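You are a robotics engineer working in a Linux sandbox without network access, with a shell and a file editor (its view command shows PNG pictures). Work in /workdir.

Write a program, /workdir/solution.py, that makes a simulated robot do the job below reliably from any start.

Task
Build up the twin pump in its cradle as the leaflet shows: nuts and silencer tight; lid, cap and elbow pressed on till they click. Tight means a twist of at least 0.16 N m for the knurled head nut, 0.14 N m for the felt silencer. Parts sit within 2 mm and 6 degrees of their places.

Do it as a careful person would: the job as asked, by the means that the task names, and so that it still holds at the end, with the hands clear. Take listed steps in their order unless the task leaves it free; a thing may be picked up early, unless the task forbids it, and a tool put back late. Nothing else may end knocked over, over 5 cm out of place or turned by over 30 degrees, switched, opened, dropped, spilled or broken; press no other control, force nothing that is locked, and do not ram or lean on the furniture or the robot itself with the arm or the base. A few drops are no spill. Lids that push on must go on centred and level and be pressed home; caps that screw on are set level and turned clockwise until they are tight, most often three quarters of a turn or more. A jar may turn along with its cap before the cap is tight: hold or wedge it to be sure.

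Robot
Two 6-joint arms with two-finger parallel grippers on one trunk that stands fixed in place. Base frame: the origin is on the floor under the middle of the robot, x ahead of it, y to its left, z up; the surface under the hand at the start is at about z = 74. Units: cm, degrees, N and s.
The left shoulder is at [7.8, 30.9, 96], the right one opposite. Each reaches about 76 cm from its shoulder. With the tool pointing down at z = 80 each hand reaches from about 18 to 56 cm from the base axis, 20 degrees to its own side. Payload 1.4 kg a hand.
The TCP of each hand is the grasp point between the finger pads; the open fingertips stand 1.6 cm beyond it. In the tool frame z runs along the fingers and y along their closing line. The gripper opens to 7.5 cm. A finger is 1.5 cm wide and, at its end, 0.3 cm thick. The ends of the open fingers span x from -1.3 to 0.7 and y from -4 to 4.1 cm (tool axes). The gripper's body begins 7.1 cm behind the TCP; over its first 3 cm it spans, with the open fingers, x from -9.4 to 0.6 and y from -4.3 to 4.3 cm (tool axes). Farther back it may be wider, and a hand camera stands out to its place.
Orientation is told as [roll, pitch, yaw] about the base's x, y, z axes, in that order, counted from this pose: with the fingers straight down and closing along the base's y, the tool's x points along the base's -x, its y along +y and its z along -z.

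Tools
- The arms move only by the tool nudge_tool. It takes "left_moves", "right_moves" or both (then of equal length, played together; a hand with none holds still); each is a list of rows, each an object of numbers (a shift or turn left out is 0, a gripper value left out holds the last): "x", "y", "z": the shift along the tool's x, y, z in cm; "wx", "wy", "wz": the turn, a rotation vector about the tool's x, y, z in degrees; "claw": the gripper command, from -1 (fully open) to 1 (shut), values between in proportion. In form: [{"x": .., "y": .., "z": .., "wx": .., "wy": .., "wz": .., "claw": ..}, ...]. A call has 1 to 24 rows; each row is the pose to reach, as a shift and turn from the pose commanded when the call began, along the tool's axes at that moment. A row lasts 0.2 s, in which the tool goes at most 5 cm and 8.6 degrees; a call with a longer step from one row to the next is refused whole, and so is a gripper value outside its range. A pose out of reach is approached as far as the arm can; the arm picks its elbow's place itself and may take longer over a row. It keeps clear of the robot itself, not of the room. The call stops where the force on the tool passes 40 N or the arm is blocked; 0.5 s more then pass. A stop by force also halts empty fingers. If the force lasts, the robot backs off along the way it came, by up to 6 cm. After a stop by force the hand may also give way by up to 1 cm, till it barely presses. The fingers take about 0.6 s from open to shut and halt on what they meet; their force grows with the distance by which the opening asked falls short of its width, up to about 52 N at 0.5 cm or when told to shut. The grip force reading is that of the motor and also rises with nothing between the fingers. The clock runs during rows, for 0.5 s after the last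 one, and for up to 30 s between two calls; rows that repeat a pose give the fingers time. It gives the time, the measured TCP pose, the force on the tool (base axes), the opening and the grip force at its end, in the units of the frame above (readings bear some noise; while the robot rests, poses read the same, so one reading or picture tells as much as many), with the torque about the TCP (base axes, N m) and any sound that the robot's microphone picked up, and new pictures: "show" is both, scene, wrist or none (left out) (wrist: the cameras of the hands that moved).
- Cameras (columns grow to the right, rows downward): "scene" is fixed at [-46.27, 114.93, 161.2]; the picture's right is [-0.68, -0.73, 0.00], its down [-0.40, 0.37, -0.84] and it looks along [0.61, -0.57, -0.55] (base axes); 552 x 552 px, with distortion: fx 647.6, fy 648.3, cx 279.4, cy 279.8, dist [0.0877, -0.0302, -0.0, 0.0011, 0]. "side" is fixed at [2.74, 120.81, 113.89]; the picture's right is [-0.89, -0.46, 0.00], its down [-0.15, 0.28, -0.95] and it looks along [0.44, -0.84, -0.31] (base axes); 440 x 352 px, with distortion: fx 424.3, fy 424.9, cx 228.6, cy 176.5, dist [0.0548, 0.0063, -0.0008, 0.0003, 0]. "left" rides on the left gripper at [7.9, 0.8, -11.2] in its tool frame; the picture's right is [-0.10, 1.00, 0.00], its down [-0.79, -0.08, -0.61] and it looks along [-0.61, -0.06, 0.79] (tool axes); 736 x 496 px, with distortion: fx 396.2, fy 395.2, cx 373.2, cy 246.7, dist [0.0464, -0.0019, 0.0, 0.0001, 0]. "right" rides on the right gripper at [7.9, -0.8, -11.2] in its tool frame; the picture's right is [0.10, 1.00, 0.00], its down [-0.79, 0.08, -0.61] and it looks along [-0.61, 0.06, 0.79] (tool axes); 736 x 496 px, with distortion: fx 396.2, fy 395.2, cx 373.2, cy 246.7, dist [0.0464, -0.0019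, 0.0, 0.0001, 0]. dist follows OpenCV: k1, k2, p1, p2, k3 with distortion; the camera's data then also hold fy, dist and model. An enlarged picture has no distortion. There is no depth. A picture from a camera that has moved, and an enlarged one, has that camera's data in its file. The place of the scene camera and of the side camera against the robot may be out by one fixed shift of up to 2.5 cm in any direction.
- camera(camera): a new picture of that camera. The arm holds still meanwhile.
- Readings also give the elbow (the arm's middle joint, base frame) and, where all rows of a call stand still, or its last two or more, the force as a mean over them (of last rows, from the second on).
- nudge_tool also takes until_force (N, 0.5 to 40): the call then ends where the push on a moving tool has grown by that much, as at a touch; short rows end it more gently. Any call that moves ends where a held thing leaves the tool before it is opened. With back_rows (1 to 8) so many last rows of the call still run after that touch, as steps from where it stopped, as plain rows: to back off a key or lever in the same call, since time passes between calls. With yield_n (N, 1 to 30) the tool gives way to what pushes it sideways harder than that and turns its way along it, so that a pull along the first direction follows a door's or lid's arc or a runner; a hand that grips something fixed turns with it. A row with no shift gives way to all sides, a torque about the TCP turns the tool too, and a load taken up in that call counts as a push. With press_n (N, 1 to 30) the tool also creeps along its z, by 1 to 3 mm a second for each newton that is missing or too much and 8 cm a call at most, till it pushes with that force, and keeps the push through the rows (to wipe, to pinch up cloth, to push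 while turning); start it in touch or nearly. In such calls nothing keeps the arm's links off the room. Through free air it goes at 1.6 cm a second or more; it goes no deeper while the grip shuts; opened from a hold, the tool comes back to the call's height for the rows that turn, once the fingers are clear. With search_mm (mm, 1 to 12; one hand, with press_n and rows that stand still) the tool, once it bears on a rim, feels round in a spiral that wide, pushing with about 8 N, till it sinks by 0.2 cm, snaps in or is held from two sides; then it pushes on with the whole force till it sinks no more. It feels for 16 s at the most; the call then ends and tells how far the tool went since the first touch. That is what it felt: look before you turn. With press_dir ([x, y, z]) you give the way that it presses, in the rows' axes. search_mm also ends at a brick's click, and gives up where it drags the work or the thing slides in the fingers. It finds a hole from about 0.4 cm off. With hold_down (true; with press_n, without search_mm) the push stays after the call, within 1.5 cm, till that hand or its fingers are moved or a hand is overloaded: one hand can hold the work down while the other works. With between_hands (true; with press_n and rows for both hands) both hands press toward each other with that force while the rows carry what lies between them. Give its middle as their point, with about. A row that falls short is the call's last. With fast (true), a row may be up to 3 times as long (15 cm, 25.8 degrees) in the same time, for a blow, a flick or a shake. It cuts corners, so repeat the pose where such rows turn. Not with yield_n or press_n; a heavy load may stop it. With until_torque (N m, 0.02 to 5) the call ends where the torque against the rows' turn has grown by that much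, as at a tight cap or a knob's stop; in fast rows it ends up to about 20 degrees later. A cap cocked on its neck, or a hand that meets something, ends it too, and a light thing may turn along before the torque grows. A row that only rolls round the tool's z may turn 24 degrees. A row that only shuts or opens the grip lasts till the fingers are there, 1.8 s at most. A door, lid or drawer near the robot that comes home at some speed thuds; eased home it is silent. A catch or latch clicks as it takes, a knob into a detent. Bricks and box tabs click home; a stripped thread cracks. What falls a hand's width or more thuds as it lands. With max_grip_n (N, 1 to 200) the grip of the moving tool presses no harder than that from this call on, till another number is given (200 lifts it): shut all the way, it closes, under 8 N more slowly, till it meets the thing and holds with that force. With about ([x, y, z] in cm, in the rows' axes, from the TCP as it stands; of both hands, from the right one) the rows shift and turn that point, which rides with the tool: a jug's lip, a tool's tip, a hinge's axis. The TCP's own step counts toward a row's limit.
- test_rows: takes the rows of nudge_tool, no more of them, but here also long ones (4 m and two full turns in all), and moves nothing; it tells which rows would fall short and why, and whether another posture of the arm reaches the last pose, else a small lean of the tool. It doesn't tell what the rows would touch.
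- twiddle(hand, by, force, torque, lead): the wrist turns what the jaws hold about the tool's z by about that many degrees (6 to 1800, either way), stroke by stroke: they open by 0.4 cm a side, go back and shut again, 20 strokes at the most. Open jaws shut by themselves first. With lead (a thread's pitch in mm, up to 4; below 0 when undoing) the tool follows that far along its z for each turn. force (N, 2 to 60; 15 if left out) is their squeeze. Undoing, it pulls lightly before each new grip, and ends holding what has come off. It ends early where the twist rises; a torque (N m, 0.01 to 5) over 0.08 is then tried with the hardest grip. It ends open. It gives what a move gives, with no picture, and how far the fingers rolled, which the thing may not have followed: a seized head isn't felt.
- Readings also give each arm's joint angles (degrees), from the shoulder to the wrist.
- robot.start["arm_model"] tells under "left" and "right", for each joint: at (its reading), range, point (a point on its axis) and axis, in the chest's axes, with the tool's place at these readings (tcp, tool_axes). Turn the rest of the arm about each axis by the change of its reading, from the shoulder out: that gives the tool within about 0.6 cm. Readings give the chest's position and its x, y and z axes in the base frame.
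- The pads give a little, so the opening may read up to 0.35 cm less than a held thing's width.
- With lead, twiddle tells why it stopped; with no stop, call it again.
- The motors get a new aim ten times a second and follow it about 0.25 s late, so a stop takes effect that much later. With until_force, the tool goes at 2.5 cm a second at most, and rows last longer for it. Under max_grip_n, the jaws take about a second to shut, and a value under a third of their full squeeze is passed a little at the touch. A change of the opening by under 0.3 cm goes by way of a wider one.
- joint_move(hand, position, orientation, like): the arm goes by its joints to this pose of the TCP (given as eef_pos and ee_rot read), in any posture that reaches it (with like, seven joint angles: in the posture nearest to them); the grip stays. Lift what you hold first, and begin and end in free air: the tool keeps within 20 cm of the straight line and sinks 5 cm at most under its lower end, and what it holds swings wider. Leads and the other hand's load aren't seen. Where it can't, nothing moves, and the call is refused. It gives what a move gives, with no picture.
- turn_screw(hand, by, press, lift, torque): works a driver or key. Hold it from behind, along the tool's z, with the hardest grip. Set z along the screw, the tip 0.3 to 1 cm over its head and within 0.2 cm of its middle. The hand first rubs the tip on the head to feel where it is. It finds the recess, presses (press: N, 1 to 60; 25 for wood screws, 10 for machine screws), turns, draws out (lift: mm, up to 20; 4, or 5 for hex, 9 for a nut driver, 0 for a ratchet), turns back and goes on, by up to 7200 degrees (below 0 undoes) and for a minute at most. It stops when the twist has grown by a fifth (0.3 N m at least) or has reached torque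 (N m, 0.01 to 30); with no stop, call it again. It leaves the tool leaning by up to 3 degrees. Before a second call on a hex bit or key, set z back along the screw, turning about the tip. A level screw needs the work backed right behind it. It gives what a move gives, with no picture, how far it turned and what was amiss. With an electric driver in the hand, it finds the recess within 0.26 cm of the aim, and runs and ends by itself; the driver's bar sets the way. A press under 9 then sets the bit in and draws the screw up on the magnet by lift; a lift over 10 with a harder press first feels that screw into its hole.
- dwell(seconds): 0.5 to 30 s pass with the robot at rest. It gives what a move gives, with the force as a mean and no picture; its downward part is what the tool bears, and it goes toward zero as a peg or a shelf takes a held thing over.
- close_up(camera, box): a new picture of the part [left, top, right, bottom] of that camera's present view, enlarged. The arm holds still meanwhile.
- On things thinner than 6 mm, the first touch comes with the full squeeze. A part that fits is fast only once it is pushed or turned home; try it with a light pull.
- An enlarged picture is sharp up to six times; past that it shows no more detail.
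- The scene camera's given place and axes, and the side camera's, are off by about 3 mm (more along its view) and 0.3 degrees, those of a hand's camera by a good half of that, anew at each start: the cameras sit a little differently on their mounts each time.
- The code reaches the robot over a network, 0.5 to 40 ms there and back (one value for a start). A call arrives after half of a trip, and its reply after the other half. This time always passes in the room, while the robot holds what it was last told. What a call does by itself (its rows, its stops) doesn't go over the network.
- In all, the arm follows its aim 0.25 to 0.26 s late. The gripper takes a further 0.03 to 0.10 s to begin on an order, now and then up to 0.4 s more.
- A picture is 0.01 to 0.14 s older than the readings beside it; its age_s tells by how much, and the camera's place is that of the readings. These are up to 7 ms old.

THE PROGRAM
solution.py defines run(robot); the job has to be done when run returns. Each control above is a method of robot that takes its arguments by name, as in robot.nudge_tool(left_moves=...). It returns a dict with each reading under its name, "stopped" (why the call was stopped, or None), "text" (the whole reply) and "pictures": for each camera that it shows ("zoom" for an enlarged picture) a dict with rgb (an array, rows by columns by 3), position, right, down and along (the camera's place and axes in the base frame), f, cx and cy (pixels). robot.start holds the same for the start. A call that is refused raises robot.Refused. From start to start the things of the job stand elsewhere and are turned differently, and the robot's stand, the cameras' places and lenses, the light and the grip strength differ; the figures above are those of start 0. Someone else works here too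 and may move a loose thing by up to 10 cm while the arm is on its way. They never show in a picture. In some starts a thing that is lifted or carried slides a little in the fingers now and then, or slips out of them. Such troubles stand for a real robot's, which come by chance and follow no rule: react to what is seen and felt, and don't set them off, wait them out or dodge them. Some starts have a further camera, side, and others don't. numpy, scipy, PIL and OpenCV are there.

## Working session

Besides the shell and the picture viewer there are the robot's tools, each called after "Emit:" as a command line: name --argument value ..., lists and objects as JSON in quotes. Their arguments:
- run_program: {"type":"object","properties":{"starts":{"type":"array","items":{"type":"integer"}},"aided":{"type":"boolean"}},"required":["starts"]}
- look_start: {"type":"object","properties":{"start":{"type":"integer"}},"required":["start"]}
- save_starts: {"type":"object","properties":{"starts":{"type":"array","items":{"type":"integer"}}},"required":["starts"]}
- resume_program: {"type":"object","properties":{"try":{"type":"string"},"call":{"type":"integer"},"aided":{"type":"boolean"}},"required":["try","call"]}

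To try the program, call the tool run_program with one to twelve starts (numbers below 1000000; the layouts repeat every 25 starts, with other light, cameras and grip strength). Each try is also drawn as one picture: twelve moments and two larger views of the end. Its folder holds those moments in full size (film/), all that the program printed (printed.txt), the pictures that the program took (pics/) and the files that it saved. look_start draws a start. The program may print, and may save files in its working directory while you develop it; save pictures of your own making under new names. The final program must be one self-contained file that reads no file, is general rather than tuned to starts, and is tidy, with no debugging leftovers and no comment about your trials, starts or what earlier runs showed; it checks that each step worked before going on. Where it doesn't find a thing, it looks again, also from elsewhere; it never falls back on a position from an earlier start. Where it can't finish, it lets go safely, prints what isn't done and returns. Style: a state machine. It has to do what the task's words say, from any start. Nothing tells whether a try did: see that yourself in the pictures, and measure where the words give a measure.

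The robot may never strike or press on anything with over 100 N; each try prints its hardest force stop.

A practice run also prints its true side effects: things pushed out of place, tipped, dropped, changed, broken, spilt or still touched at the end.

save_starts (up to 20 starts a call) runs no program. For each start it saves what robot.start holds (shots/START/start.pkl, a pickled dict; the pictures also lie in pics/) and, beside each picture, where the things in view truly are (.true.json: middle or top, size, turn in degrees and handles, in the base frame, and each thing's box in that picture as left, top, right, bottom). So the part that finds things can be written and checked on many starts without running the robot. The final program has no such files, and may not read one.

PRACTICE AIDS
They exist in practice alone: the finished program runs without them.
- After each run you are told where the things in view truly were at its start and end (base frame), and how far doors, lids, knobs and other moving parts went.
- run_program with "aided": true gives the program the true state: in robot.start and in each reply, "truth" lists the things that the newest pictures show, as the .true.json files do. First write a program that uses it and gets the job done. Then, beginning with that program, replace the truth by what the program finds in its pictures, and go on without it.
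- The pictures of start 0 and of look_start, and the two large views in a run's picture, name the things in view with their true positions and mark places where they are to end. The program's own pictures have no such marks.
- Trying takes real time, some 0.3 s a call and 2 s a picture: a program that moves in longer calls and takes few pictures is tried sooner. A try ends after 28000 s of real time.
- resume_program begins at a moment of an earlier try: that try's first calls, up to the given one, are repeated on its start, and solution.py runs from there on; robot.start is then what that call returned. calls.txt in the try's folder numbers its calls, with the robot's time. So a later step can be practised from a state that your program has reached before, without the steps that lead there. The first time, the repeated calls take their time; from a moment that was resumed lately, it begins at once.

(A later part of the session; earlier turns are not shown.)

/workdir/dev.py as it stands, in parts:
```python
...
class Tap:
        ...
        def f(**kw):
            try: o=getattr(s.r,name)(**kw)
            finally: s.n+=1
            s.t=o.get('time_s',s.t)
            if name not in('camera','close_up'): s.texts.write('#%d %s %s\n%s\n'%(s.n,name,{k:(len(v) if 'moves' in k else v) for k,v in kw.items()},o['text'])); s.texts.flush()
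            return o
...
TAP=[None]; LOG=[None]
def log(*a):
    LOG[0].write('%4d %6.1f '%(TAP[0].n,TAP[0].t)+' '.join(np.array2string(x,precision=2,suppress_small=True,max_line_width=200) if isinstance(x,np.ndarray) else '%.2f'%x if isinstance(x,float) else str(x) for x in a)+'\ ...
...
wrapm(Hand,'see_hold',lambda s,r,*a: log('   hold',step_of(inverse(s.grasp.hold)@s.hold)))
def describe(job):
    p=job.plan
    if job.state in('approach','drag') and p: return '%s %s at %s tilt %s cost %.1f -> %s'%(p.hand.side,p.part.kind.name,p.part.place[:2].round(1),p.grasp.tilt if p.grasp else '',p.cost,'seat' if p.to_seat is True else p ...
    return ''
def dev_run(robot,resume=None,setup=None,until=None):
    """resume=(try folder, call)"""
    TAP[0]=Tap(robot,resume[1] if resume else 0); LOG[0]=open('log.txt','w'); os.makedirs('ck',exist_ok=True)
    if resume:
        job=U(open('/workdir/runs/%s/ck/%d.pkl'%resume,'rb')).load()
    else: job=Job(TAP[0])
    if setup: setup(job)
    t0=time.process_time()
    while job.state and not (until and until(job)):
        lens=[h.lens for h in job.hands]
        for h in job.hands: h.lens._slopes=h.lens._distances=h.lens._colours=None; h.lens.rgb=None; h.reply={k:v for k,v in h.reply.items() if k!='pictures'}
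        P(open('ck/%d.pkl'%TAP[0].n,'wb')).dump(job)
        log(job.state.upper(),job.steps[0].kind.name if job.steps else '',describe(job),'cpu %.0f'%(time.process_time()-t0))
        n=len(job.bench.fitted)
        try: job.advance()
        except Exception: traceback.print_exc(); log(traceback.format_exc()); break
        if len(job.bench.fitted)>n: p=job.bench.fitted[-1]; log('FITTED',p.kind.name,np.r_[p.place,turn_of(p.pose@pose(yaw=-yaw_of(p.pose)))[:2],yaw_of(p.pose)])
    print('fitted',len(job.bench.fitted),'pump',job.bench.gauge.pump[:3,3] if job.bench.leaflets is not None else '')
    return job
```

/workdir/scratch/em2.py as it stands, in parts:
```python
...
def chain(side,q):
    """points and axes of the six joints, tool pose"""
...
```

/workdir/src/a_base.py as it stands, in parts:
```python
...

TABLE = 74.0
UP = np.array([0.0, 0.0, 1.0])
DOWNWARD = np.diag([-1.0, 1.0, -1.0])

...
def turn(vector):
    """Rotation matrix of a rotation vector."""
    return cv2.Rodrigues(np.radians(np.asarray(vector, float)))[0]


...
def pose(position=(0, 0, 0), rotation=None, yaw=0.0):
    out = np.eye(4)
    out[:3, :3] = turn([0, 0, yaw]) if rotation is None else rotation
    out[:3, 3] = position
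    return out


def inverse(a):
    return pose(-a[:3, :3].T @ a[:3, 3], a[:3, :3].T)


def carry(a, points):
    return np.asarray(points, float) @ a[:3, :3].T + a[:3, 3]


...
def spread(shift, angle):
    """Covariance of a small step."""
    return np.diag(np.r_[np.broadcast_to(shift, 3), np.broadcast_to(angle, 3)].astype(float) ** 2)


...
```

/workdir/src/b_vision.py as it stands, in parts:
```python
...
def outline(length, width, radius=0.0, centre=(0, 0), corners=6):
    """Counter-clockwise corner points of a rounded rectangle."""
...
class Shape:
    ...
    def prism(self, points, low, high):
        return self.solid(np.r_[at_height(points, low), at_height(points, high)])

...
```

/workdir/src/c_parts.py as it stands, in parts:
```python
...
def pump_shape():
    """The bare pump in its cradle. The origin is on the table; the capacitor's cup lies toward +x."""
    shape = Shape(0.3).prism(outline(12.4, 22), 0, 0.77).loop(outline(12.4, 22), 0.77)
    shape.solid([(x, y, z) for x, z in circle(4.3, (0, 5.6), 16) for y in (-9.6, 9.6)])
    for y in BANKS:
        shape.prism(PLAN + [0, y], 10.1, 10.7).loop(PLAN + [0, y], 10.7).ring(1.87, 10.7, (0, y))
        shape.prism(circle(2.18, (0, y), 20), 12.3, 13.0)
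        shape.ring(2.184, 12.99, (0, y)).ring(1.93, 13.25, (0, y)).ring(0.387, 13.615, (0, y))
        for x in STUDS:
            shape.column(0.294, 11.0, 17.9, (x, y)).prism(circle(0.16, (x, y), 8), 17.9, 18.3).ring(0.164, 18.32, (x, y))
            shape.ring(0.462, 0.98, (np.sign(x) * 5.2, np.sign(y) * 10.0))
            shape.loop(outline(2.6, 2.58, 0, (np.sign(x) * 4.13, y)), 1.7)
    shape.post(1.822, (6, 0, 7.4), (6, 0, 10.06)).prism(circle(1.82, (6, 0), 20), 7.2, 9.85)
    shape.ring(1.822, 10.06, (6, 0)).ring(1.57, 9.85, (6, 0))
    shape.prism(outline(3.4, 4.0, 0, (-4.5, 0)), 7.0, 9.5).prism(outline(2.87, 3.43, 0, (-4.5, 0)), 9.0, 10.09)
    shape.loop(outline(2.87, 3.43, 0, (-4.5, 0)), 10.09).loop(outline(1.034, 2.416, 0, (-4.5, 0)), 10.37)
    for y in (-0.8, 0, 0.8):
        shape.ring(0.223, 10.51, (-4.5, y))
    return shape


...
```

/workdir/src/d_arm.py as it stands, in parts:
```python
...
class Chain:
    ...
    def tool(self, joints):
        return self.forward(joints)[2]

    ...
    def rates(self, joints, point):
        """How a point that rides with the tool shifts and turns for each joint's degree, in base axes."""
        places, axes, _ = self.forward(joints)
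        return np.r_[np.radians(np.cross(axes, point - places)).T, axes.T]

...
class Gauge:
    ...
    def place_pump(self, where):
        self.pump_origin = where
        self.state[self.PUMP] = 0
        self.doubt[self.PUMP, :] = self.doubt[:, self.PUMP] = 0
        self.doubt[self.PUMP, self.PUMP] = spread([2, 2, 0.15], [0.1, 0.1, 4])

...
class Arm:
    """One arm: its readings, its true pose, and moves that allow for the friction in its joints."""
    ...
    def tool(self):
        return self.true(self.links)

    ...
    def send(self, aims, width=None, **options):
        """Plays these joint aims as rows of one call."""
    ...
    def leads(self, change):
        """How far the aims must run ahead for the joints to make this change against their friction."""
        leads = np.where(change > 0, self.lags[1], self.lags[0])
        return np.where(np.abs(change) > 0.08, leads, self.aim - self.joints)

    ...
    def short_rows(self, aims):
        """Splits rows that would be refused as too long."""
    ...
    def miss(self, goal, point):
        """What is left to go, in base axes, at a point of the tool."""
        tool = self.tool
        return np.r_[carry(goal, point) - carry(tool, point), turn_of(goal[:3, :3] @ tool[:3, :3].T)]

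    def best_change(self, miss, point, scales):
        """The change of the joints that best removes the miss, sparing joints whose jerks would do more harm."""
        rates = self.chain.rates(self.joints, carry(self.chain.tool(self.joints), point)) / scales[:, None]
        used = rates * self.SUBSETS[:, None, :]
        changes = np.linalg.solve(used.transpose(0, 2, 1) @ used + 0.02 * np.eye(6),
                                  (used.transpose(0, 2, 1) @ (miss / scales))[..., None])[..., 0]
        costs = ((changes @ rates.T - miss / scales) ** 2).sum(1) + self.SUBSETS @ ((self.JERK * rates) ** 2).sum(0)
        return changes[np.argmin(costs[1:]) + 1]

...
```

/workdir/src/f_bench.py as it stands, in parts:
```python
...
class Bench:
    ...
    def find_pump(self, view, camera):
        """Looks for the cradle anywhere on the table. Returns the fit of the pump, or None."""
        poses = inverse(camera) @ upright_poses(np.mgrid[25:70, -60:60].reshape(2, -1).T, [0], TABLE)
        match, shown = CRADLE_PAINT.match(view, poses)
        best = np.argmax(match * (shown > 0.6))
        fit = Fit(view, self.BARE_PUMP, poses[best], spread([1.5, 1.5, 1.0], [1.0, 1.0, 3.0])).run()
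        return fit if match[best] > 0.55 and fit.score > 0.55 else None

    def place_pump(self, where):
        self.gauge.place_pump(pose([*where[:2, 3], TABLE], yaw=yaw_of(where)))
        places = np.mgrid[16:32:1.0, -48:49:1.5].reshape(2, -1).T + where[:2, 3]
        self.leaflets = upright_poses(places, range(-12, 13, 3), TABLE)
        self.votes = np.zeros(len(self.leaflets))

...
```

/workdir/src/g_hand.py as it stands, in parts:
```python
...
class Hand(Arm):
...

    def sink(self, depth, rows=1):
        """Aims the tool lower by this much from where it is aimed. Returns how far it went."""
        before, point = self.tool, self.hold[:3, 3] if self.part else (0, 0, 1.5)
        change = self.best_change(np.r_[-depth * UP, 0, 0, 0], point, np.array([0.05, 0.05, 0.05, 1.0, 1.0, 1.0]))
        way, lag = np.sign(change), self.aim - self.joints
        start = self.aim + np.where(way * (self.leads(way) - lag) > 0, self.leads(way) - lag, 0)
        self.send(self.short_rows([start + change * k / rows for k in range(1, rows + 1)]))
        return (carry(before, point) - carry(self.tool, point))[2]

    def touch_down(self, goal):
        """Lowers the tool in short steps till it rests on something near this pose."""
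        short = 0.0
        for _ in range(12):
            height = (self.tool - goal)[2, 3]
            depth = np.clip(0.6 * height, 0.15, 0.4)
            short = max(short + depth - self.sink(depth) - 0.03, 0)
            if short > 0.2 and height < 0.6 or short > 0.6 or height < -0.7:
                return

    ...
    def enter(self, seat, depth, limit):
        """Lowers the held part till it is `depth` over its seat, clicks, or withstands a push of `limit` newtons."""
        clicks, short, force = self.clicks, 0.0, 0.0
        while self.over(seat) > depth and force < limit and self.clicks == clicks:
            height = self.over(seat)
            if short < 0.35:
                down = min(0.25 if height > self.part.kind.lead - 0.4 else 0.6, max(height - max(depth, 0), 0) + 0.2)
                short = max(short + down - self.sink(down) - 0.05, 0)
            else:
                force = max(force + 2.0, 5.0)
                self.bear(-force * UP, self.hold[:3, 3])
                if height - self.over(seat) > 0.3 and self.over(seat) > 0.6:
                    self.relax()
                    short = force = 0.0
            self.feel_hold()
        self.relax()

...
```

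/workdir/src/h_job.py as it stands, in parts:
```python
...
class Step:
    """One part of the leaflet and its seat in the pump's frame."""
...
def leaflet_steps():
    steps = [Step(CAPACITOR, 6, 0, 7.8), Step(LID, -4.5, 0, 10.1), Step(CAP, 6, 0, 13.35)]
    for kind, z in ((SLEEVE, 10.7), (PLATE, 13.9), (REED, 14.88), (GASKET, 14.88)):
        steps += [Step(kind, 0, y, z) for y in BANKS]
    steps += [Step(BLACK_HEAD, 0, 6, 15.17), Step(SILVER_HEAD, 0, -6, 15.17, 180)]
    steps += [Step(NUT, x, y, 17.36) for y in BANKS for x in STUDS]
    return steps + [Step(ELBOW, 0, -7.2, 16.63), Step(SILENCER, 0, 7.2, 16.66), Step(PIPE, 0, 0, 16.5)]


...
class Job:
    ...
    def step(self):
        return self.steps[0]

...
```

```bash
cd /workdir; cat runs/018_start22/printed.txt; grep -vE "settle True|grip|   fit (cap|lid|slee|valve|reed)" runs/018_start22/log.txt | cut -c1-130
```

```text
fitted 9 pump [37.39 26.33 74.32]
  69  140.8 BRING capacitor  cpu 0
  71  145.0    hold [-0.02 -0.04  0.01 -0.45  0.04 -0.22]
  71  145.0    fit pump 0.81 422 [-0.07 -0.12 -0.05 -0.09  0.15 -0.1 ]
  71  145.0 INSERT capacitor  cpu 1
  79  150.8    hold [-0.   -0.04 -0.   -0.43 -0.13 -0.21]
  79  150.8    fit pump 0.79 278 [ 0.07  0.05  0.05  0.03 -0.06  0.02]
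  84  154.9    settle False [ 0.05 -0.15 -0.04 -0.16  0.06 -0.39]
  85  155.6    sink 0.25 0.11 [ 6.09  0.13 10.48  0.25 -0.32  0.25] [2.3 0.4 1.9] 0
  86  156.4    sink 0.25 0.41 [ 6.08  0.18 10.07  0.36  0.08  0.26] [-9.7  1.9 -1.5] 0
  87  157.1    sink 0.25 0.19 [6.17 0.16 9.88 0.36 0.08 0.25] [-4.6  0.3 -0.9] 0
  88  157.8    sink 0.25 0.11 [6.24 0.13 9.77 0.36 0.08 0.25] [-5.1  1.1 -0.3] 0
  89  158.6    sink 0.25 0.09 [6.2  0.05 9.68 0.37 0.28 0.1 ] [-9.6  0.3  0. ] 0
  90  159.3    sink 0.60 0.70 [6.16 0.06 8.98 0.38 0.87 0.23] [-2.7 -0.1  1. ] 0
  91  160.0    sink 0.60 0.81 [6.13 0.02 8.17 0.4  1.66 0.11] [-2.9  0.1  0.2] 0
  92  160.8    sink 0.57 0.32 [6.14 0.06 7.86 0.5  1.85 0.22] [ 0.4 -0.3  2.2] 0
  93  161.5    sink 0.26 0.01 [ 6.12 -0.1   7.85  0.52  1.95 -0.06] [-4.7  0.5  2.9] 0
  94  162.4    bear [-0. -0. -5.] [6.1  0.   7.86 0.45 2.05 0.16] [ 4.6 -0.7  5. ] 0
  95  163.4    bear [-0. -0. -7.] [ 6.09 -0.03  7.8   0.48  2.04  0.11] [ 0.9 -0.6  6.3] 0
  96  164.3 RELEASE capacitor  cpu 2
  98  168.0 CHECK capacitor  cpu 2
 100  169.8    fit pump 0.79 316 [ 0.19 -0.15 -0.   -0.2  -0.09 -0.01]
 100  169.8 FITTED capacitor [ 6.02  0.03  7.91 -0.03  0.04 -0.03]
 100  169.8 CHOOSE lid  cpu 2
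 100  169.8 APPROACH lid left lid at [26.3 -3.9] tilt 0 cost 1.6 -> seat cpu 3
 102  173.8 TAKE lid  cpu 3
 111  183.9 BRING lid  cpu 4
 113  188.6    hold [ 0.03  0.01 -0.    0.03  0.53 -0.17]
 113  188.6    fit pump 0.84 509 [ 0.08 -0.04 -0.02 -0.1   0.03 -0.  ]
 113  188.6 INSERT lid  cpu 5
 118  192.2    hold [ 0.05  0.01 -0.01 -0.07 -0.48 -0.25]
 118  192.2    fit pump 0.84 438 [ 0.03  0.04  0.01 -0.04 -0.12  0.05]
 123  196.3    settle False [ 0.03 -0.11 -0.08 -0.14  1.2  -0.2 ]
 124  197.1    sink 0.25 0.28 [-4.61  0.12 10.84  0.22 -0.71  0.19] [-2.5  0.   1.9] 0
 125  197.8    sink 0.25 0.23 [-4.44  0.09 10.61  0.22 -0.81  0.18] [-0.8 -0.1  2.1] 0
 126  198.5    sink 0.25 0.34 [-4.58  0.11 10.27  0.33 -0.13  0.19] [-5.9  0.1  1.4] 0
 127  199.3    sink 0.25 0.02 [-4.53  0.1  10.25  0.23 -0.22  0.2 ] [-1.6 -0.2  3.5] 0
 128  200.0    sink 0.25 0.02 [-4.52  0.09 10.23  0.33 -0.03  0.18] [-3.1 -0.1  4.8] 0
 129  200.9    bear [-0. -0. -5.] [-4.53  0.05 10.26  0.25 -0.03  0.09] [ 2.3 -1.3  5.4] 0
 130  201.9    bear [-0. -0. -7.] [-4.53  0.1  10.24  0.26 -0.03  0.15] [ 1.6 -0.7  5.7] 0
 131  202.8    bear [-0. -0. -9.] [-4.57  0.08 10.22  0.25  0.07  0.13] [-0.7  0.1  6.9] 0
 132  203.7    bear [ -0.  -0. -11.] [-4.58  0.01 10.21  0.24  0.07  0.1 ] [ 3.1 -0.4  8.1] 0
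 133  204.7    bear [ -0.  -0. -13.] [-4.56  0.01 10.08  0.24  0.16  0.13] [-1.6 -0.2  9.9] 1
 134  205.6 RELEASE lid  cpu 6
 136  210.5 CHECK lid  cpu 6
 138  211.4    fit pump 0.88 695 [-0.07  0.08  0.    0.01  0.25  0.06]
 138  211.4 FITTED lid [-4.53  0.01 10.19 -0.23  1.7   0.13]
 138  211.4 CHOOSE cap  cpu 7
 138  211.4 APPROACH cap left cap at [57.3 39.5] tilt 0 cost 1.5 -> seat cpu 7
 140  217.0 TAKE cap  cpu 8
 148  224.4    settle False [ 0.17 -0.2  -0.07  0.56  0.08 -0.25]
 151  228.2 BRING cap  cpu 8
 153  233.3    hold [-0.09  0.   -0.08 -0.18 -0.98 -0.12]
 153  233.3    fit pump 0.84 506 [ 0.14 -0.04 -0.01 -0.04 -0.17 -0.04]
 153  233.3 INSERT cap  cpu 9
 160  239.0    settle False [ 0.05  0.06  0.06 -0.07 -0.09 -0.03]
 161  239.0    hold [-0.06 -0.   -0.1  -0.09 -1.15 -0.13]
 161  239.0    fit pump 0.84 407 [ 0.01 -0.06  0.   -0.04 -0.03 -0.01]
 162  240.2    sink 0.25 0.16 [ 6.06 -0.11 15.16  0.19 -0.31 -0.  ] [1.8 0.7 2.9] 1
 163  241.1    sink 0.25 0.34 [ 5.99 -0.09 14.82  0.31  0.38 -0.  ] [1.3 1.1 0.9] 1
 164  241.8    sink 0.25 0.03 [ 6.03 -0.03 14.79  0.3   0.37  0.02] [ 2.8 -0.1  1.3] 1
 165  242.6    sink 0.25 0.42 [ 5.91 -0.06 14.38  0.32  1.06  0.02] [-0.6  0.1  0.8] 1
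 166  243.3    sink 0.60 0.70 [ 5.87 -0.05 13.68  0.31  0.95  0.01] [ 2.1 -0.1  1.4] 1
 167  244.0    sink 0.53 0.19 [ 6.01 -0.   13.49  0.3   0.55  0.03] [ 2.3 -0.6  4.9] 1
 168  244.8    sink 0.34 0.02 [ 6.   -0.05 13.47  0.29  0.25  0.01] [ 8.  -0.1  7.9] 1
 169  245.7    bear [-0. -0. -5.] [ 5.96 -0.03 13.5   0.31  0.35  0.01] [ 3.5 -0.4  5.3] 1
 170  246.7    bear [-0. -0. -7.] [ 5.92 -0.06 13.46  0.28  0.45  0.  ] [ 1.  -0.4  5.1] 1
 171  247.6    bear [-0. -0. -9.] [ 5.92 -0.04 13.41  0.39  0.44 -0.  ] [-3.7 -0.4  6.2] 1
 172  248.6    bear [ -0.  -0. -11.] [ 5.94 -0.06 13.37  0.36  0.44  0.  ] [0.6 0.4 9.5] 1
 173  249.5    bear [ -0.  -0. -13.] [ 5.99 -0.06 13.27  0.35  0.24  0.01] [ 3.1 -0.4 10.2] 2
 174  250.4 RELEASE cap  cpu 9
 176  254.2 CHECK cap  cpu 9
 178  256.0    fit pump 0.80 320 [ 0.1  -0.07 -0.   -0.11 -0.07 -0.06]
 178  256.0 FITTED cap [ 6.01  0.   13.47 -0.38 -0.98 -0.03]
 178  256.0 CHOOSE sleeve  cpu 10
 178  256.0 APPROACH sleeve left sleeve at [57.8 19.8] tilt 0 cost 1.9 -> seat cpu 10
 180  261.8 TAKE sleeve  cpu 11
 189  271.7 BRING sleeve  cpu 11
 191  276.8    hold [-0.04 -0.01 -0.13  0.06  0.99 -0.07]
 191  276.8    fit pump 0.85 734 [ 0.08  0.06 -0.01  0.03 -0.03  0.1 ]
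 191  276.8 INSERT sleeve  cpu 12
 197  282.1    hold [-0.04 -0.01 -0.16 -0.11  0.28 -0.09]
 197  282.1    fit pump 0.88 276 [-0.01 -0.03 -0.01  0.02  0.02 -0.18]
 198  283.2    sink 0.25 0.19 [-0.01  5.99 13.5   0.15 -0.27  0.04] [2.2 0.1 2.2] 2
 199  283.9    sink 0.25 0.18 [-0.03  6.02 13.33  0.16  0.02  0.03] [-1.  -0.6  1.1] 2
 200  284.7    sink 0.25 0.41 [-0.09  6.04 12.92  0.18  0.62  0.03] [-1.7 -0.1  0.6] 2
 201  285.4    sink 0.25 0.15 [-0.03  6.02 12.77  0.08  0.72  0.02] [-2.9  0.3  0. ] 2
 202  286.1    sink 0.60 0.64 [-0.01  6.03 12.13  0.1   1.31  0.02] [-0.4  0.3  1.1] 2
 203  286.9    sink 0.60 0.73 [-0.07  6.   11.4   0.04  2.3   0.01] [-2.2 -0.3  0.7] 2
 204  287.6    sink 0.60 0.50 [-0.1   6.02 10.9  -0.04  2.99  0.01] [-3.6 -1.1 -0.8] 2
 205  288.4    sink 0.40 0.14 [-0.04  6.   10.76  0.07  3.09  0.  ] [-4.2  0.7  2.5] 2
 206  289.2    sink 0.26 0.03 [-0.02  6.06 10.73 -0.04  3.09  0.13] [-3.3 -0.3  3.9] 2
 207  290.1    bear [-0. -0. -5.] [-0.1   6.06 10.77 -0.04  3.3   0.08] [ 0.8 -0.1  3.3] 2
 208  291.0    bear [-0. -0. -7.] [-0.09  5.97 10.73  0.    3.3  -0.05] [ 0.3 -0.7  4.5] 2
 209  292.0 RELEASE sleeve  cpu 13
 211  296.1 CHECK sleeve  cpu 13
 213  297.8    fit pump 0.87 600 [-0.01  0.01  0.02  0.02  0.02 -0.  ]
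 213  297.8 FITTED sleeve [ 0.03  6.01 10.64  0.2   2.08 -0.13]
 213  297.8 CHOOSE sleeve  cpu 13
 213  297.8 APPROACH sleeve left sleeve at [62.7 50.6] tilt 30 cost 2.1 -> [17.5 66.3] cpu 14
 215  301.7 TAKE sleeve  cpu 15
 222  308.5    settle False [ 0.13  0.01  0.2   0.45 -0.24  0.14]
 227  314.3 STAGE sleeve  cpu 15
 230  320.2    hold [-0.01 -0.02  0.06 -0.2   0.79 -0.06]
 232  321.9    sink 0.40 0.45 [-19.36  40.23  -0.08  -0.56   0.15  74.1 ] [ 0.1 -2.6  3.7] 2
 233  322.6    sink 0.15 0.12 [-19.26  40.27  -0.2   -0.46   0.13  74.06] [0.9 0.8 2.6] 2
 234  323.3    sink 0.15 0.18 [-19.29  40.22  -0.38  -0.56   0.16  74.07] [ 1.4 -0.5  3.1] 2
 235  324.1    sink 0.15 0.02 [-19.3   40.23  -0.4   -0.53   0.24  74.11] [-0.4 -2.9  5.8] 2
 236  324.8    sink 0.15 0.01 [-19.31  40.23  -0.41  -0.56   0.15  74.08] [-0.2 -1.1  6. ] 2
 239  328.6 CHOOSE sleeve  cpu 16
 239  328.6 APPROACH sleeve left sleeve at [17.3 66.2] tilt 0 cost 1.2 -> seat cpu 16
 241  330.8 TAKE sleeve  cpu 16
 252  342.0 BRING sleeve  cpu 17
 254  347.3    hold [ 0.01 -0.01  0.11  0.08  1.31 -0.01]
 254  347.3    fit pump 0.83 699 [-0.02 -0.03 -0.02 -0.03  0.06 -0.05]
 254  347.3 INSERT sleeve  cpu 18
 261  353.5    hold [ 0.   -0.    0.1   0.03  0.82 -0.03]
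 261  353.5    fit pump 0.84 333 [ 0.04 -0.03  0.04  0.03 -0.06 -0.02]
 263  355.6    sink 0.25 0.30 [ -0.11  -5.98  13.43   0.37   0.58 -14.84] [-7.4  3.3 -1.6] 2
 264  356.3    sink 0.25 0.29 [ -0.14  -6.01  13.14   0.49   0.96 -14.85] [-1.5  0.4  1.4] 2
 265  357.0    sink 0.25 0.16 [ -0.14  -6.    12.98   0.52   1.05 -14.85] [-0.2  0.4  1.9] 2
 266  357.8    sink 0.25 0.51 [ -0.16  -5.96  12.47   0.74   1.81 -14.71] [-4.1  1.6  0.8] 2
 267  358.5    sink 0.60 0.64 [ -0.09  -5.9   11.83   0.9    2.38 -14.68] [ 2.1 -1.2  1.9] 2
 268  359.2    sink 0.60 0.65 [ -0.2   -5.91  11.18   1.16   3.23 -14.69] [-3.3  1.2  0.2] 2
 269  360.0    sink 0.60 0.42 [ -0.24  -5.97  10.75   1.38   3.58 -14.85] [-5.3  1.8  0.8] 2
 270  360.8    sink 0.26 0.01 [ -0.19  -6.    10.75   1.28   3.6  -14.84] [0.5 0.5 3. ] 2
 271  361.5    sink 0.25 0.04 [ -0.15  -6.03  10.71   1.29   3.6  -14.85] [0.1 0.9 5.1] 2
 272  362.5    bear [-0. -0. -5.] [ -0.18  -6.03  10.74   1.26   3.71 -14.84] [1.9 0.5 4.1] 2
 273  363.4    bear [-0. -0. -7.] [ -0.19  -6.06  10.71   1.28   3.71 -14.86] [ 1.9 -0.5  4.8] 2
 274  364.4 RELEASE sleeve  cpu 19
 276  368.4 CHECK sleeve  cpu 19
 278  370.2    fit pump 0.89 552 [-0.07 -0.07 -0.01 -0.07  0.09  0.02]
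 278  370.2 FITTED sleeve [ -0.01  -5.99  10.67   0.98   1.85 -14.99]
 278  370.2 CHOOSE valve plate  cpu 19
 278  370.2 APPROACH valve plate left valve plate at [41.7  4.8] tilt 0 cost 0.4 -> seat cpu 20
 280  373.2 TAKE valve plate  cpu 20
 291  384.8 BRING valve plate  cpu 21
 293  388.6    hold [ 0.07 -0.    0.12  0.2  -0.36 -0.03]
 293  388.6    fit pump 0.80 629 [ 0.07  0.02  0.03 -0.08 -0.02  0.13]
 293  388.6 INSERT valve plate  cpu 22
 298  392.2    hold [ 0.07  0.    0.13  0.35 -0.24  0.02]
 298  392.2    fit pump 0.80 304 [-0.    0.02 -0.01  0.04 -0.02 -0.07]
 300  394.1    sink 0.25 0.13 [-0.06  5.96 18.55  0.26  0.56  0.37] [-1.7 -1.   0.2] 2
 301  394.9    sink 0.25 0.45 [-0.11  5.97 18.11  0.18  1.35  0.61] [-2.  -0.5 -0.1] 2
 302  395.6    sink 0.25 0.17 [-0.11  6.04 17.93  0.08  1.65  0.54] [0.  0.  0.3] 2
 303  396.3    sink 0.25 0.41 [-0.15  6.01 17.53 -0.01  2.34  0.76] [-9.  -1.5 -1.6] 2
 304  397.1    sink 0.60 0.63 [ 0.02  6.02 16.9  -0.03  2.05  0.77] [1.2 0.2 0.4] 2
 305  397.8    sink 0.60 0.73 [-0.1   6.04 16.17 -0.23  3.43  0.81] [-2.5 -0.5 -0.6] 2
 306  398.6    sink 0.60 0.76 [-0.06  6.02 15.4  -0.18  4.32  0.67] [-1.1 -0.5  0.2] 2
 307  399.3    sink 0.60 0.67 [-0.03  5.98 14.73 -0.27  5.11  0.66] [ 3.1 -0.1  1.8] 2
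 308  400.0    sink 0.60 0.61 [-0.11  5.95 14.12 -0.35  6.    0.55] [-4.6 -0.7  0.6] 2
 309  400.8    sink 0.42 0.03 [-0.14  6.05 14.09 -0.36  6.2   0.71] [-8.9 -0.8  0.8] 2
 310  401.5    sink 0.39 0.04 [-0.04  6.05 14.05 -0.24  6.    0.68] [-2.9  0.4  5.5] 2
 311  402.4    bear [-0. -0. -5.] [-0.07  6.   14.13 -0.43  5.99  0.75] [4.6 0.5 5.2] 2
 312  403.3    bear [-0. -0. -7.] [-0.09  5.9  14.08 -0.37  6.1   0.59] [0.4 0.4 5. ] 2
 313  404.3 RELEASE valve plate  cpu 23
 315  407.6 CHECK valve plate  cpu 23
 317  409.3    fit pump 0.84 644 [-0.14 -0.01  0.   -0.03  0.18 -0.04]
 317  409.3 FITTED valve plate [-0.03  5.99 13.97 -0.35  0.13  0.52]
 317  409.3 CHOOSE valve plate  cpu 23
 317  409.3 APPROACH valve plate left valve plate at [49.4 45.5] tilt 0 cost 0.7 -> seat cpu 23
 319  414.4 TAKE valve plate  cpu 24
 327  421.4    settle False [ 0.1  -0.02  0.1   0.01  0.28 -0.1 ]
 330  425.7 BRING valve plate  cpu 24
 332  430.3    hold [0.   0.   0.12 0.18 0.17 0.03]
 332  430.3    fit pump 0.87 558 [ 0.04 -0.1  -0.01 -0.09 -0.09  0.01]
 332  430.3 INSERT valve plate  cpu 25
 336  433.3    hold [0.01 0.01 0.12 0.23 0.23 0.03]
 336  433.3    fit pump 0.87 275 [-0.02  0.1   0.01  0.15  0.07  0.05]
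 339  435.9    sink 0.25 0.19 [-0.05 -5.98 18.58  0.25  0.36 -0.14] [-1.2  0.7  0.2] 2
 340  436.7    sink 0.25 0.33 [-0.13 -5.97 18.25  0.47  0.94 -0.15] [ 3.2 -0.5  0.6] 2
 341  437.4    sink 0.25 0.27 [-0.15 -5.99 17.97  0.49  1.44 -0.14] [-1.8  0.4  0.6] 2
 342  438.2    sink 0.25 0.40 [-0.17 -5.92 17.58  0.71  2.12 -0.11] [-3.7  1.5 -1.5] 2
 343  438.9    sink 0.60 0.54 [ 0.04 -5.95 17.04  0.6   1.74  0.02] [ 1.9 -0.2  2.3] 2
 344  439.6    sink 0.60 0.62 [-0.03 -5.99 16.42  0.71  1.74 -0.03] [0.3 0.3 1.1] 2
 345  440.4    sink 0.60 0.85 [-0.07 -5.95 15.57  0.94  2.71  0.  ] [-0.5 -0.6  0.1] 2
 346  441.1    sink 0.60 0.69 [-0.05 -5.98 14.88  1.17  3.29 -0.13] [-4.5  1.2  0.7] 2
 347  441.9    sink 0.60 0.60 [-0.04 -6.03 14.28  1.4   3.88 -0.16] [ 0.  -0.5  0.7] 2
 348  442.6    sink 0.58 0.22 [-0.06 -6.03 14.05  1.4   4.17 -0.15] [-2.6  1.5  2.9] 2
 349  443.3    sink 0.35 0.03 [-0.04 -5.99 14.02  1.4   4.18 -0.02] [-3.3  0.7  3.4] 2
 350  444.4    bear [-0. -0. -5.] [-0.15 -6.   14.06  1.52  4.47 -0.18] [-4.6  2.2  1.9] 2
 351  445.3    bear [-0. -0. -7.] [-0.09 -5.97 14.01  1.41  4.37 -0.12] [0.5 0.6 6.4] 2
 352  446.2 RELEASE valve plate  cpu 26
 354  449.8 CHECK valve plate  cpu 26
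 356  451.5    fit pump 0.85 515 [-0.09 -0.05 -0.03 -0.08  0.11  0.06]
 356  451.5 FITTED valve plate [-0.07 -5.94 13.97 -0.17 -0.07 -0.02]
 356  451.5 CHOOSE reed valve  cpu 27
 356  451.5 APPROACH reed valve left reed valve at [34.6 51.6] tilt 0 cost 1.9 -> seat cpu 27
 358  455.5 TAKE reed valve  cpu 27
 365  461.9    settle False [0.05 0.23 0.26 0.15 0.1  0.44]
 370  466.9 BRING reed valve  cpu 28
 372  469.6    hold [ 0.01 -0.09 -0.03 -1.86  0.08 -0.08]
 372  469.6    fit pump 0.82 455 [-0.06  0.   -0.01  0.02  0.09 -0.01]
 372  469.6 INSERT reed valve  cpu 29
 375  472.4    settle False [0.09 0.15 0.06 0.15 0.03 0.16]
 381  476.8    hold [ 0.   -0.06 -0.05 -1.36  0.01 -0.25]
 381  476.8    fit pump 0.83 365 [ 0.07  0.12 -0.    0.03 -0.13  0.23]
 385  480.3    sink 0.25 0.29 [ 0.04  5.93 15.79  0.42  0.43  0.49] [-2.8 -0.8  1.1] 2
 386  481.0    sink 0.25 0.22 [ 0.01  5.99 15.57  0.33  0.83  0.84] [-2.  -0.5  1. ] 2
 387  481.8    sink 0.25 0.19 [-0.    5.94 15.38  0.26  1.13  1.34] [2.8 1.7 2. ] 2
 388  482.5    sink 0.25 0.09 [ 0.05  5.97 15.29  0.27  1.23  1.97] [-2.3 -0.6  2.8] 2
 389  483.2    sink 0.25 0.40 [-0.03  6.03 14.89  0.16  2.02  2.11] [1.9 0.2 3.2] 2
 390  484.0    sink 0.21 0.02 [-0.04  6.   14.87  0.06  2.12  2.42] [-1.6  0.5  2.4] 2
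 391  484.7    sink 0.20 0.02 [-0.02  5.98 14.85  0.07  2.12  2.51] [-3.1  0.7  3.6] 2
 392  485.4    sink 0.20 0.03 [-0.07  5.97 14.83 -0.04  2.31  2.83] [-8.1 -0.5  1.5] 2
 393  486.4    bear [-0. -0. -5.] [-0.03  6.04 14.88  0.    2.29  2.93] [4.  0.5 5.5] 2
 394  487.3    bear [-0. -0. -7.] [-0.07  6.04 14.83  0.1   2.39  2.92] [-1.1  0.6  6. ] 2
 395  488.3 RELEASE reed valve  cpu 30
 397  492.2 CHECK reed valve  cpu 30
 399  494.2    fit pump 0.73 367 [ 0.05 -0.13  0.03 -0.13  0.07 -0.17]
 399  494.2 FITTED reed valve [-0.01  6.02 14.92  0.58 -0.93  2.45]
 399  494.2 CHOOSE reed valve  cpu 30
 399  494.2 APPROACH reed valve left reed valve at [27.4  3.7] tilt 0 cost 1.9 -> seat cpu 30
 401  499.6 TAKE reed valve  cpu 31
 409  508.5 BRING reed valve  cpu 32
 411  511.8    hold [ 0.01  0.23 -0.   -0.98  0.16  0.21]
 411  511.8    fit pump 0.81 418 [-0.08  0.03 -0.03 -0.    0.1   0.  ]
 411  511.8 INSERT reed valve  cpu 32
 420  519.0    hold [ 0.04  0.24 -0.01 -0.46  0.29  0.34]
 420  519.0    fit pump 0.77 322 [ 0.09 -0.13 -0.03 -0.02 -0.11 -0.14]
 423  521.6    sink 0.25 0.11 [ -0.01  -6.07  16.    -0.5   -0.13 179.35] [-1.9 -0.2  1.4] 2
 424  522.4    sink 0.25 0.38 [ -0.03  -5.92  15.62  -0.28   0.56 179.31] [-6.9  1.9 -0.7] 2
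 425  523.1    sink 0.25 0.25 [ -0.05  -5.98  15.37  -0.08   0.96 178.55] [-2.2  0.5  0.7] 2
 426  523.9    sink 0.25 0.18 [ -0.07  -5.99  15.19   0.04   1.25 178.53] [-1.   0.2  0.8] 2
 427  524.6    sink 0.51 0.27 [ -0.03  -5.99  14.92   0.15   1.55 178.03] [-2.2  1.3  3.4] 2
 428  525.4    sink 0.24 0.03 [ -0.03  -5.97  14.89   0.15   1.85 177.96] [-6.5  3.   1.7] 2
 429  526.3    bear [-0. -0. -5.] [ -0.09  -6.02  14.93   0.08   1.95 178.  ] [ 0.5 -0.4  4.8] 2
 430  527.2    bear [-0. -0. -7.] [ -0.11  -5.95  14.9    0.08   2.04 178.13] [0.4 0.1 5.8] 2
 431  528.1 RELEASE reed valve  cpu 33
 433  532.0 CHECK reed valve  cpu 33
 435  533.0    fit pump 0.77 399 [-0.05  0.09  0.02  0.05  0.1   0.  ]
 435  533.0 FITTED reed valve [  0.01  -5.97  14.89  -0.63  -0.8  178.28]
```

```bash
cd /workdir
python3 - <<'EOF'
p='/workdir/src/a_base.py'; s=open(p).read()
s=s.replace("TABLE = 74.0\n","TABLE = 74.0\nBED = TABLE + 0.3\n")
open(p,'w').write(s)
p='/workdir/src/f_bench.py'; s=open(p).read()
s=s.replace(".T, [0], TABLE)",".T, [0], BED)").replace("pose([*where[:2, 3], TABLE], yaw","pose([*where[:2, 3], BED], yaw")
open(p,'w').write(s)
p='/workdir/src/c_parts.py'; s=open(p).read()
s=s.replace("The origin is on the table; the capacitor's cup","The origin is at the height BED; the capacitor's cup").replace("prism(outline(12.4, 22), 0, 0.77)","prism(outline(12.4, 22), -0.3, 0.77)")
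open(p,'w').write(s)
p='/workdir/src/d_arm.py'; s=open(p).read()
s=s.replace("spread([2, 2, 0.15], [0.1, 0.1, 4])","spread([2, 2, 0.06], [0.1, 0.1, 4])")
s=s.replace('''    def best_change(self, miss, point, scales):''','''    def rates(self, point):
        return self.chain.rates(self.joints, carry(self.chain.tool(self.joints), point))

    def best_change(self, miss, point, scales):''')
s=s.replace("rates = self.chain.rates(self.joints, carry(self.chain.tool(self.joints), point)) / scales[:, None]","rates = self.rates(point) / scales[:, None]")
s=s.replace('''        rates = self.chain.rates(self.joints, carry(self.chain.tool(self.joints), point))
        aim = self.joints + np.degrees(rates[:3].T @ force) / 100 / self.STIFFNESS''','''        aim = self.joints + np.degrees(self.rates(point)[:3].T @ force) / 100 / self.STIFFNESS''')
open(p,'w').write(s)

p='/workdir/src/g_hand.py'; s=open(p).read()
a=s.index('    def sink(self'); b=s.index('    def touch_down')
s=s[:a]+'''    def sink(self, depth, owed):
        """Aims the tool lower by `depth`, and makes up what is `owed` sideways and in turn. Returns how far it sank.

        What the move leaves open is written back to `owed`.
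        """
        before, point = self.tool, self.hold[:3, 3] if self.part else (0, 0, 1.5)
        owed[2] = -depth
        change = self.best_change(owed, point, np.array([0.05, 0.05, 0.08, 0.8, 0.8, 0.6]))
        owed -= self.rates(point) @ change
        way, lag = np.sign(change), self.aim - self.joints
        self.send(self.short_rows([self.aim + change + np.where(way * lag < 0.15, self.leads(way) - lag, 0)]))
        return (carry(before, point) - carry(self.tool, point))[2]

'''+s[b:]
s=s.replace('''        short = 0.0
        for _ in range(12):''','''        short, owed = 0.0, np.zeros(6)
        for _ in range(12):''').replace("self.sink(depth) - 0.03","self.sink(depth, owed) - 0.03")
s=s.replace('''        clicks, short, force = self.clicks, 0.0, 0.0
''','''        clicks, short, force, owed = self.clicks, 0.0, 0.0, np.zeros(6)
''')
s=s.replace('''                short = max(short + down - self.sink(down) - 0.05, 0)''','''                if height > self.part.kind.lead + 0.05:
                    owed = self.miss(self.gauge.pump @ seat @ inverse(self.hold), self.hold[:3, 3])
                short = max(short + down - self.sink(down, owed) - 0.05, 0)''')
open(p,'w').write(s)
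p='/workdir/src/h_job.py'; s=open(p).read()
s=s.replace("Step(CAPACITOR, 6, 0, 7.8)","Step(CAPACITOR, 6, 0, 7.85)").replace("(PLATE, 13.9), (REED, 14.88), (GASKET, 14.88)","(PLATE, 13.93), (REED, 14.9), (GASKET, 14.9)").replace("15.17","15.2").replace("17.36","17.39")
open(p,'w').write(s)
p='/workdir/dev.py'; s=open(p).read()
s=s.replace("def describe(job):",'''_creep=Arm.creep
def creep(s,goal,point,scales,*a,**k):
    m=s.miss(goal,point); ch=s.best_change(m,point,scales); j=s.joints.copy(); a0=s.aim.copy(); _creep(s,goal,point,scales,*a,**k)
    with open('creep.txt','a') as f: f.write(json.dumps([TAP[0].n,s.side]+[x.round(3).tolist() for x in (m,ch,j,a0,s.aim,s.joints,s.miss(goal,point))])+'\\n')
Arm.creep=creep
def describe(job):''')
open(p,'w').write(s)
EOF
cat > solution.py <<'EOF'
import sys; sys.path[:0]=['/workdir/scratch','/workdir']
from dev import *
def setup(job):
    job.steps=leaflet_steps()[len(job.bench.fitted):]
    if job.plan and job.plan.to_seat: job.plan.target[2,3]=job.step.seat[2,3]
def run(robot): dev_run(robot,('018_start22',435),setup,until=lambda j:len(j.bench.fitted)>=14)
EOF
ls runs/018_start22/ck | sort -n | tail -3
```

```text
411.pkl
431.pkl
433.pkl
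```

```bash
cd /workdir; python3 - <<'EOF'
p='/workdir/dev.py'; s=open(p).read()
s=s.replace("""    while job.state and not (until and until(job)):
        lens=[h.lens for h in job.hands]
""","""    while job.state:
""").replace("""        log(job.state.upper()""","""        if until and until(job): break
        log(job.state.upper()""")
open(p,'w').write(s)
EOF
sed -i "s/435/433/" solution.py
cat > tools/lg.sh <<'EOF'
#!/bin/bash
# short view of a run's log: lg.sh RUN [from [to]]
R=$(ls -d /workdir/runs/$1* | head -1); cat $R/printed.txt
awk -v a=${2:-0} -v b=${3:-99999} '$1>=a && $1<=b' $R/log.txt | grep -vE "settle True|   grip|   fit (cap|lid|slee|valve|reed|gask|black|silv|nut|elb|sil|pipe)[a-z ]* (0\.[89]|1\.0)|fit pump 0\.[89]|CHOOSE|RELEASE|CHECK" | sed -E 's/ +/ /g; s/cpu [0-9]+//; s/^ ?([0-9]+) [0-9.]+ /\1 /; s/\[ /[/g' | cut -c1-260
EOF
chmod +x tools/lg.sh
```

```text
(no output)
```

Emit:
resume_program --try "018_start22" --call 433 --aided true

```text
start 22: the program ran to its end; ended at 908 s after 283 calls; force stops 0; side effects: none; picture: runs/019_start22/film.png
truly, at the start (base frame, cm): twin cylinder sleeve middle [63.8, 49.7, 75.6], turned -168.0 degrees; pegged valve plate middle [50.5, 44.9, 74.8], turned -162.0 degrees; reed valve middle [35.7, 51.4, 74.4], turned -114.0 degrees; head gasket middle [35.5, 68.0, 75.8], turned -90.0 degrees; black intake head middle [56.2, 66.2, 75.1], turned -82.0 degrees; twin cylinder sleeve middle [58.3, 18.8, 75.6], turned 100.0 degrees; pegged valve plate middle [42.7, 4.9, 74.8], turned 72.0 degrees; reed valve middle [27.4, 3.6, 74.4], turned -21.0 degrees; head gasket middle [52.0, -16.0, 75.8], turned -90.0 degrees; silver outlet head middle [38.4, -20.0, 75.1], turned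 -168.0 degrees; copper link pipe middle [24.0, 26.0, 76.4], turned -90.0 degrees; twin pump capacitor middle [21.0, 52.6, 77.6], turned -70.0 degrees; knurled head nut middle [49.7, 16.7, 74.7], turned -48.0 degrees; knurled head nut middle [22.1, 71.3, 74.7], turned -97.0 degrees; knurled head nut middle [51.5, -5.6, 74.7], turned 96.0 degrees; knurled head nut middle [44.3, -4.8, 74.7], turned -113.0 degrees
truly, at the end (base frame, cm): twin cylinder sleeve middle [38.0, 20.0, 86.6], turned 163.0 degrees; pegged valve plate middle [38.0, 20.0, 89.1], turned 90.0 degrees; reed valve middle [37.7, 31.9, 88.2], turned -88.0 degrees; head gasket middle [38.0, 32.1, 88.4], turned -90.0 degrees; black intake head middle [38.0, 32.0, 89.7], turned -90.0 degrees; twin cylinder sleeve middle [38.0, 32.0, 86.7], turned -137.0 degrees; pegged valve plate middle [42.7, 5.1, 74.8], turned 72.0 degrees; head gasket middle [38.0, 20.0, 89.4], turned 90.0 degrees; silver outlet head middle [37.9, 19.9, 90.6], turned -90.0 degrees; copper link pipe middle [24.0, 26.0, 76.4], turned -90.0 degrees; twin pump capacitor middle [43.9, 26.0, 85.8], turned -129.0 degrees; knurled head nut middle [41.4, 32.0, 93.1], turned 165.0 degrees; knurled head nut middle [22.1, 71.3, 74.7], turned -97.0 degrees; knurled head nut middle [51.5, -5.6, 74.7], turned 96.0 degrees; knurled head nut middle [44.3, -4.8, 74.7], turned -113.0 degrees; felt silencer middle [58.0, 27.2, 76.8], turned -125.0 degrees
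stage: the hand met something
fitted 14 pump [37.4  26.34 74.33]
```

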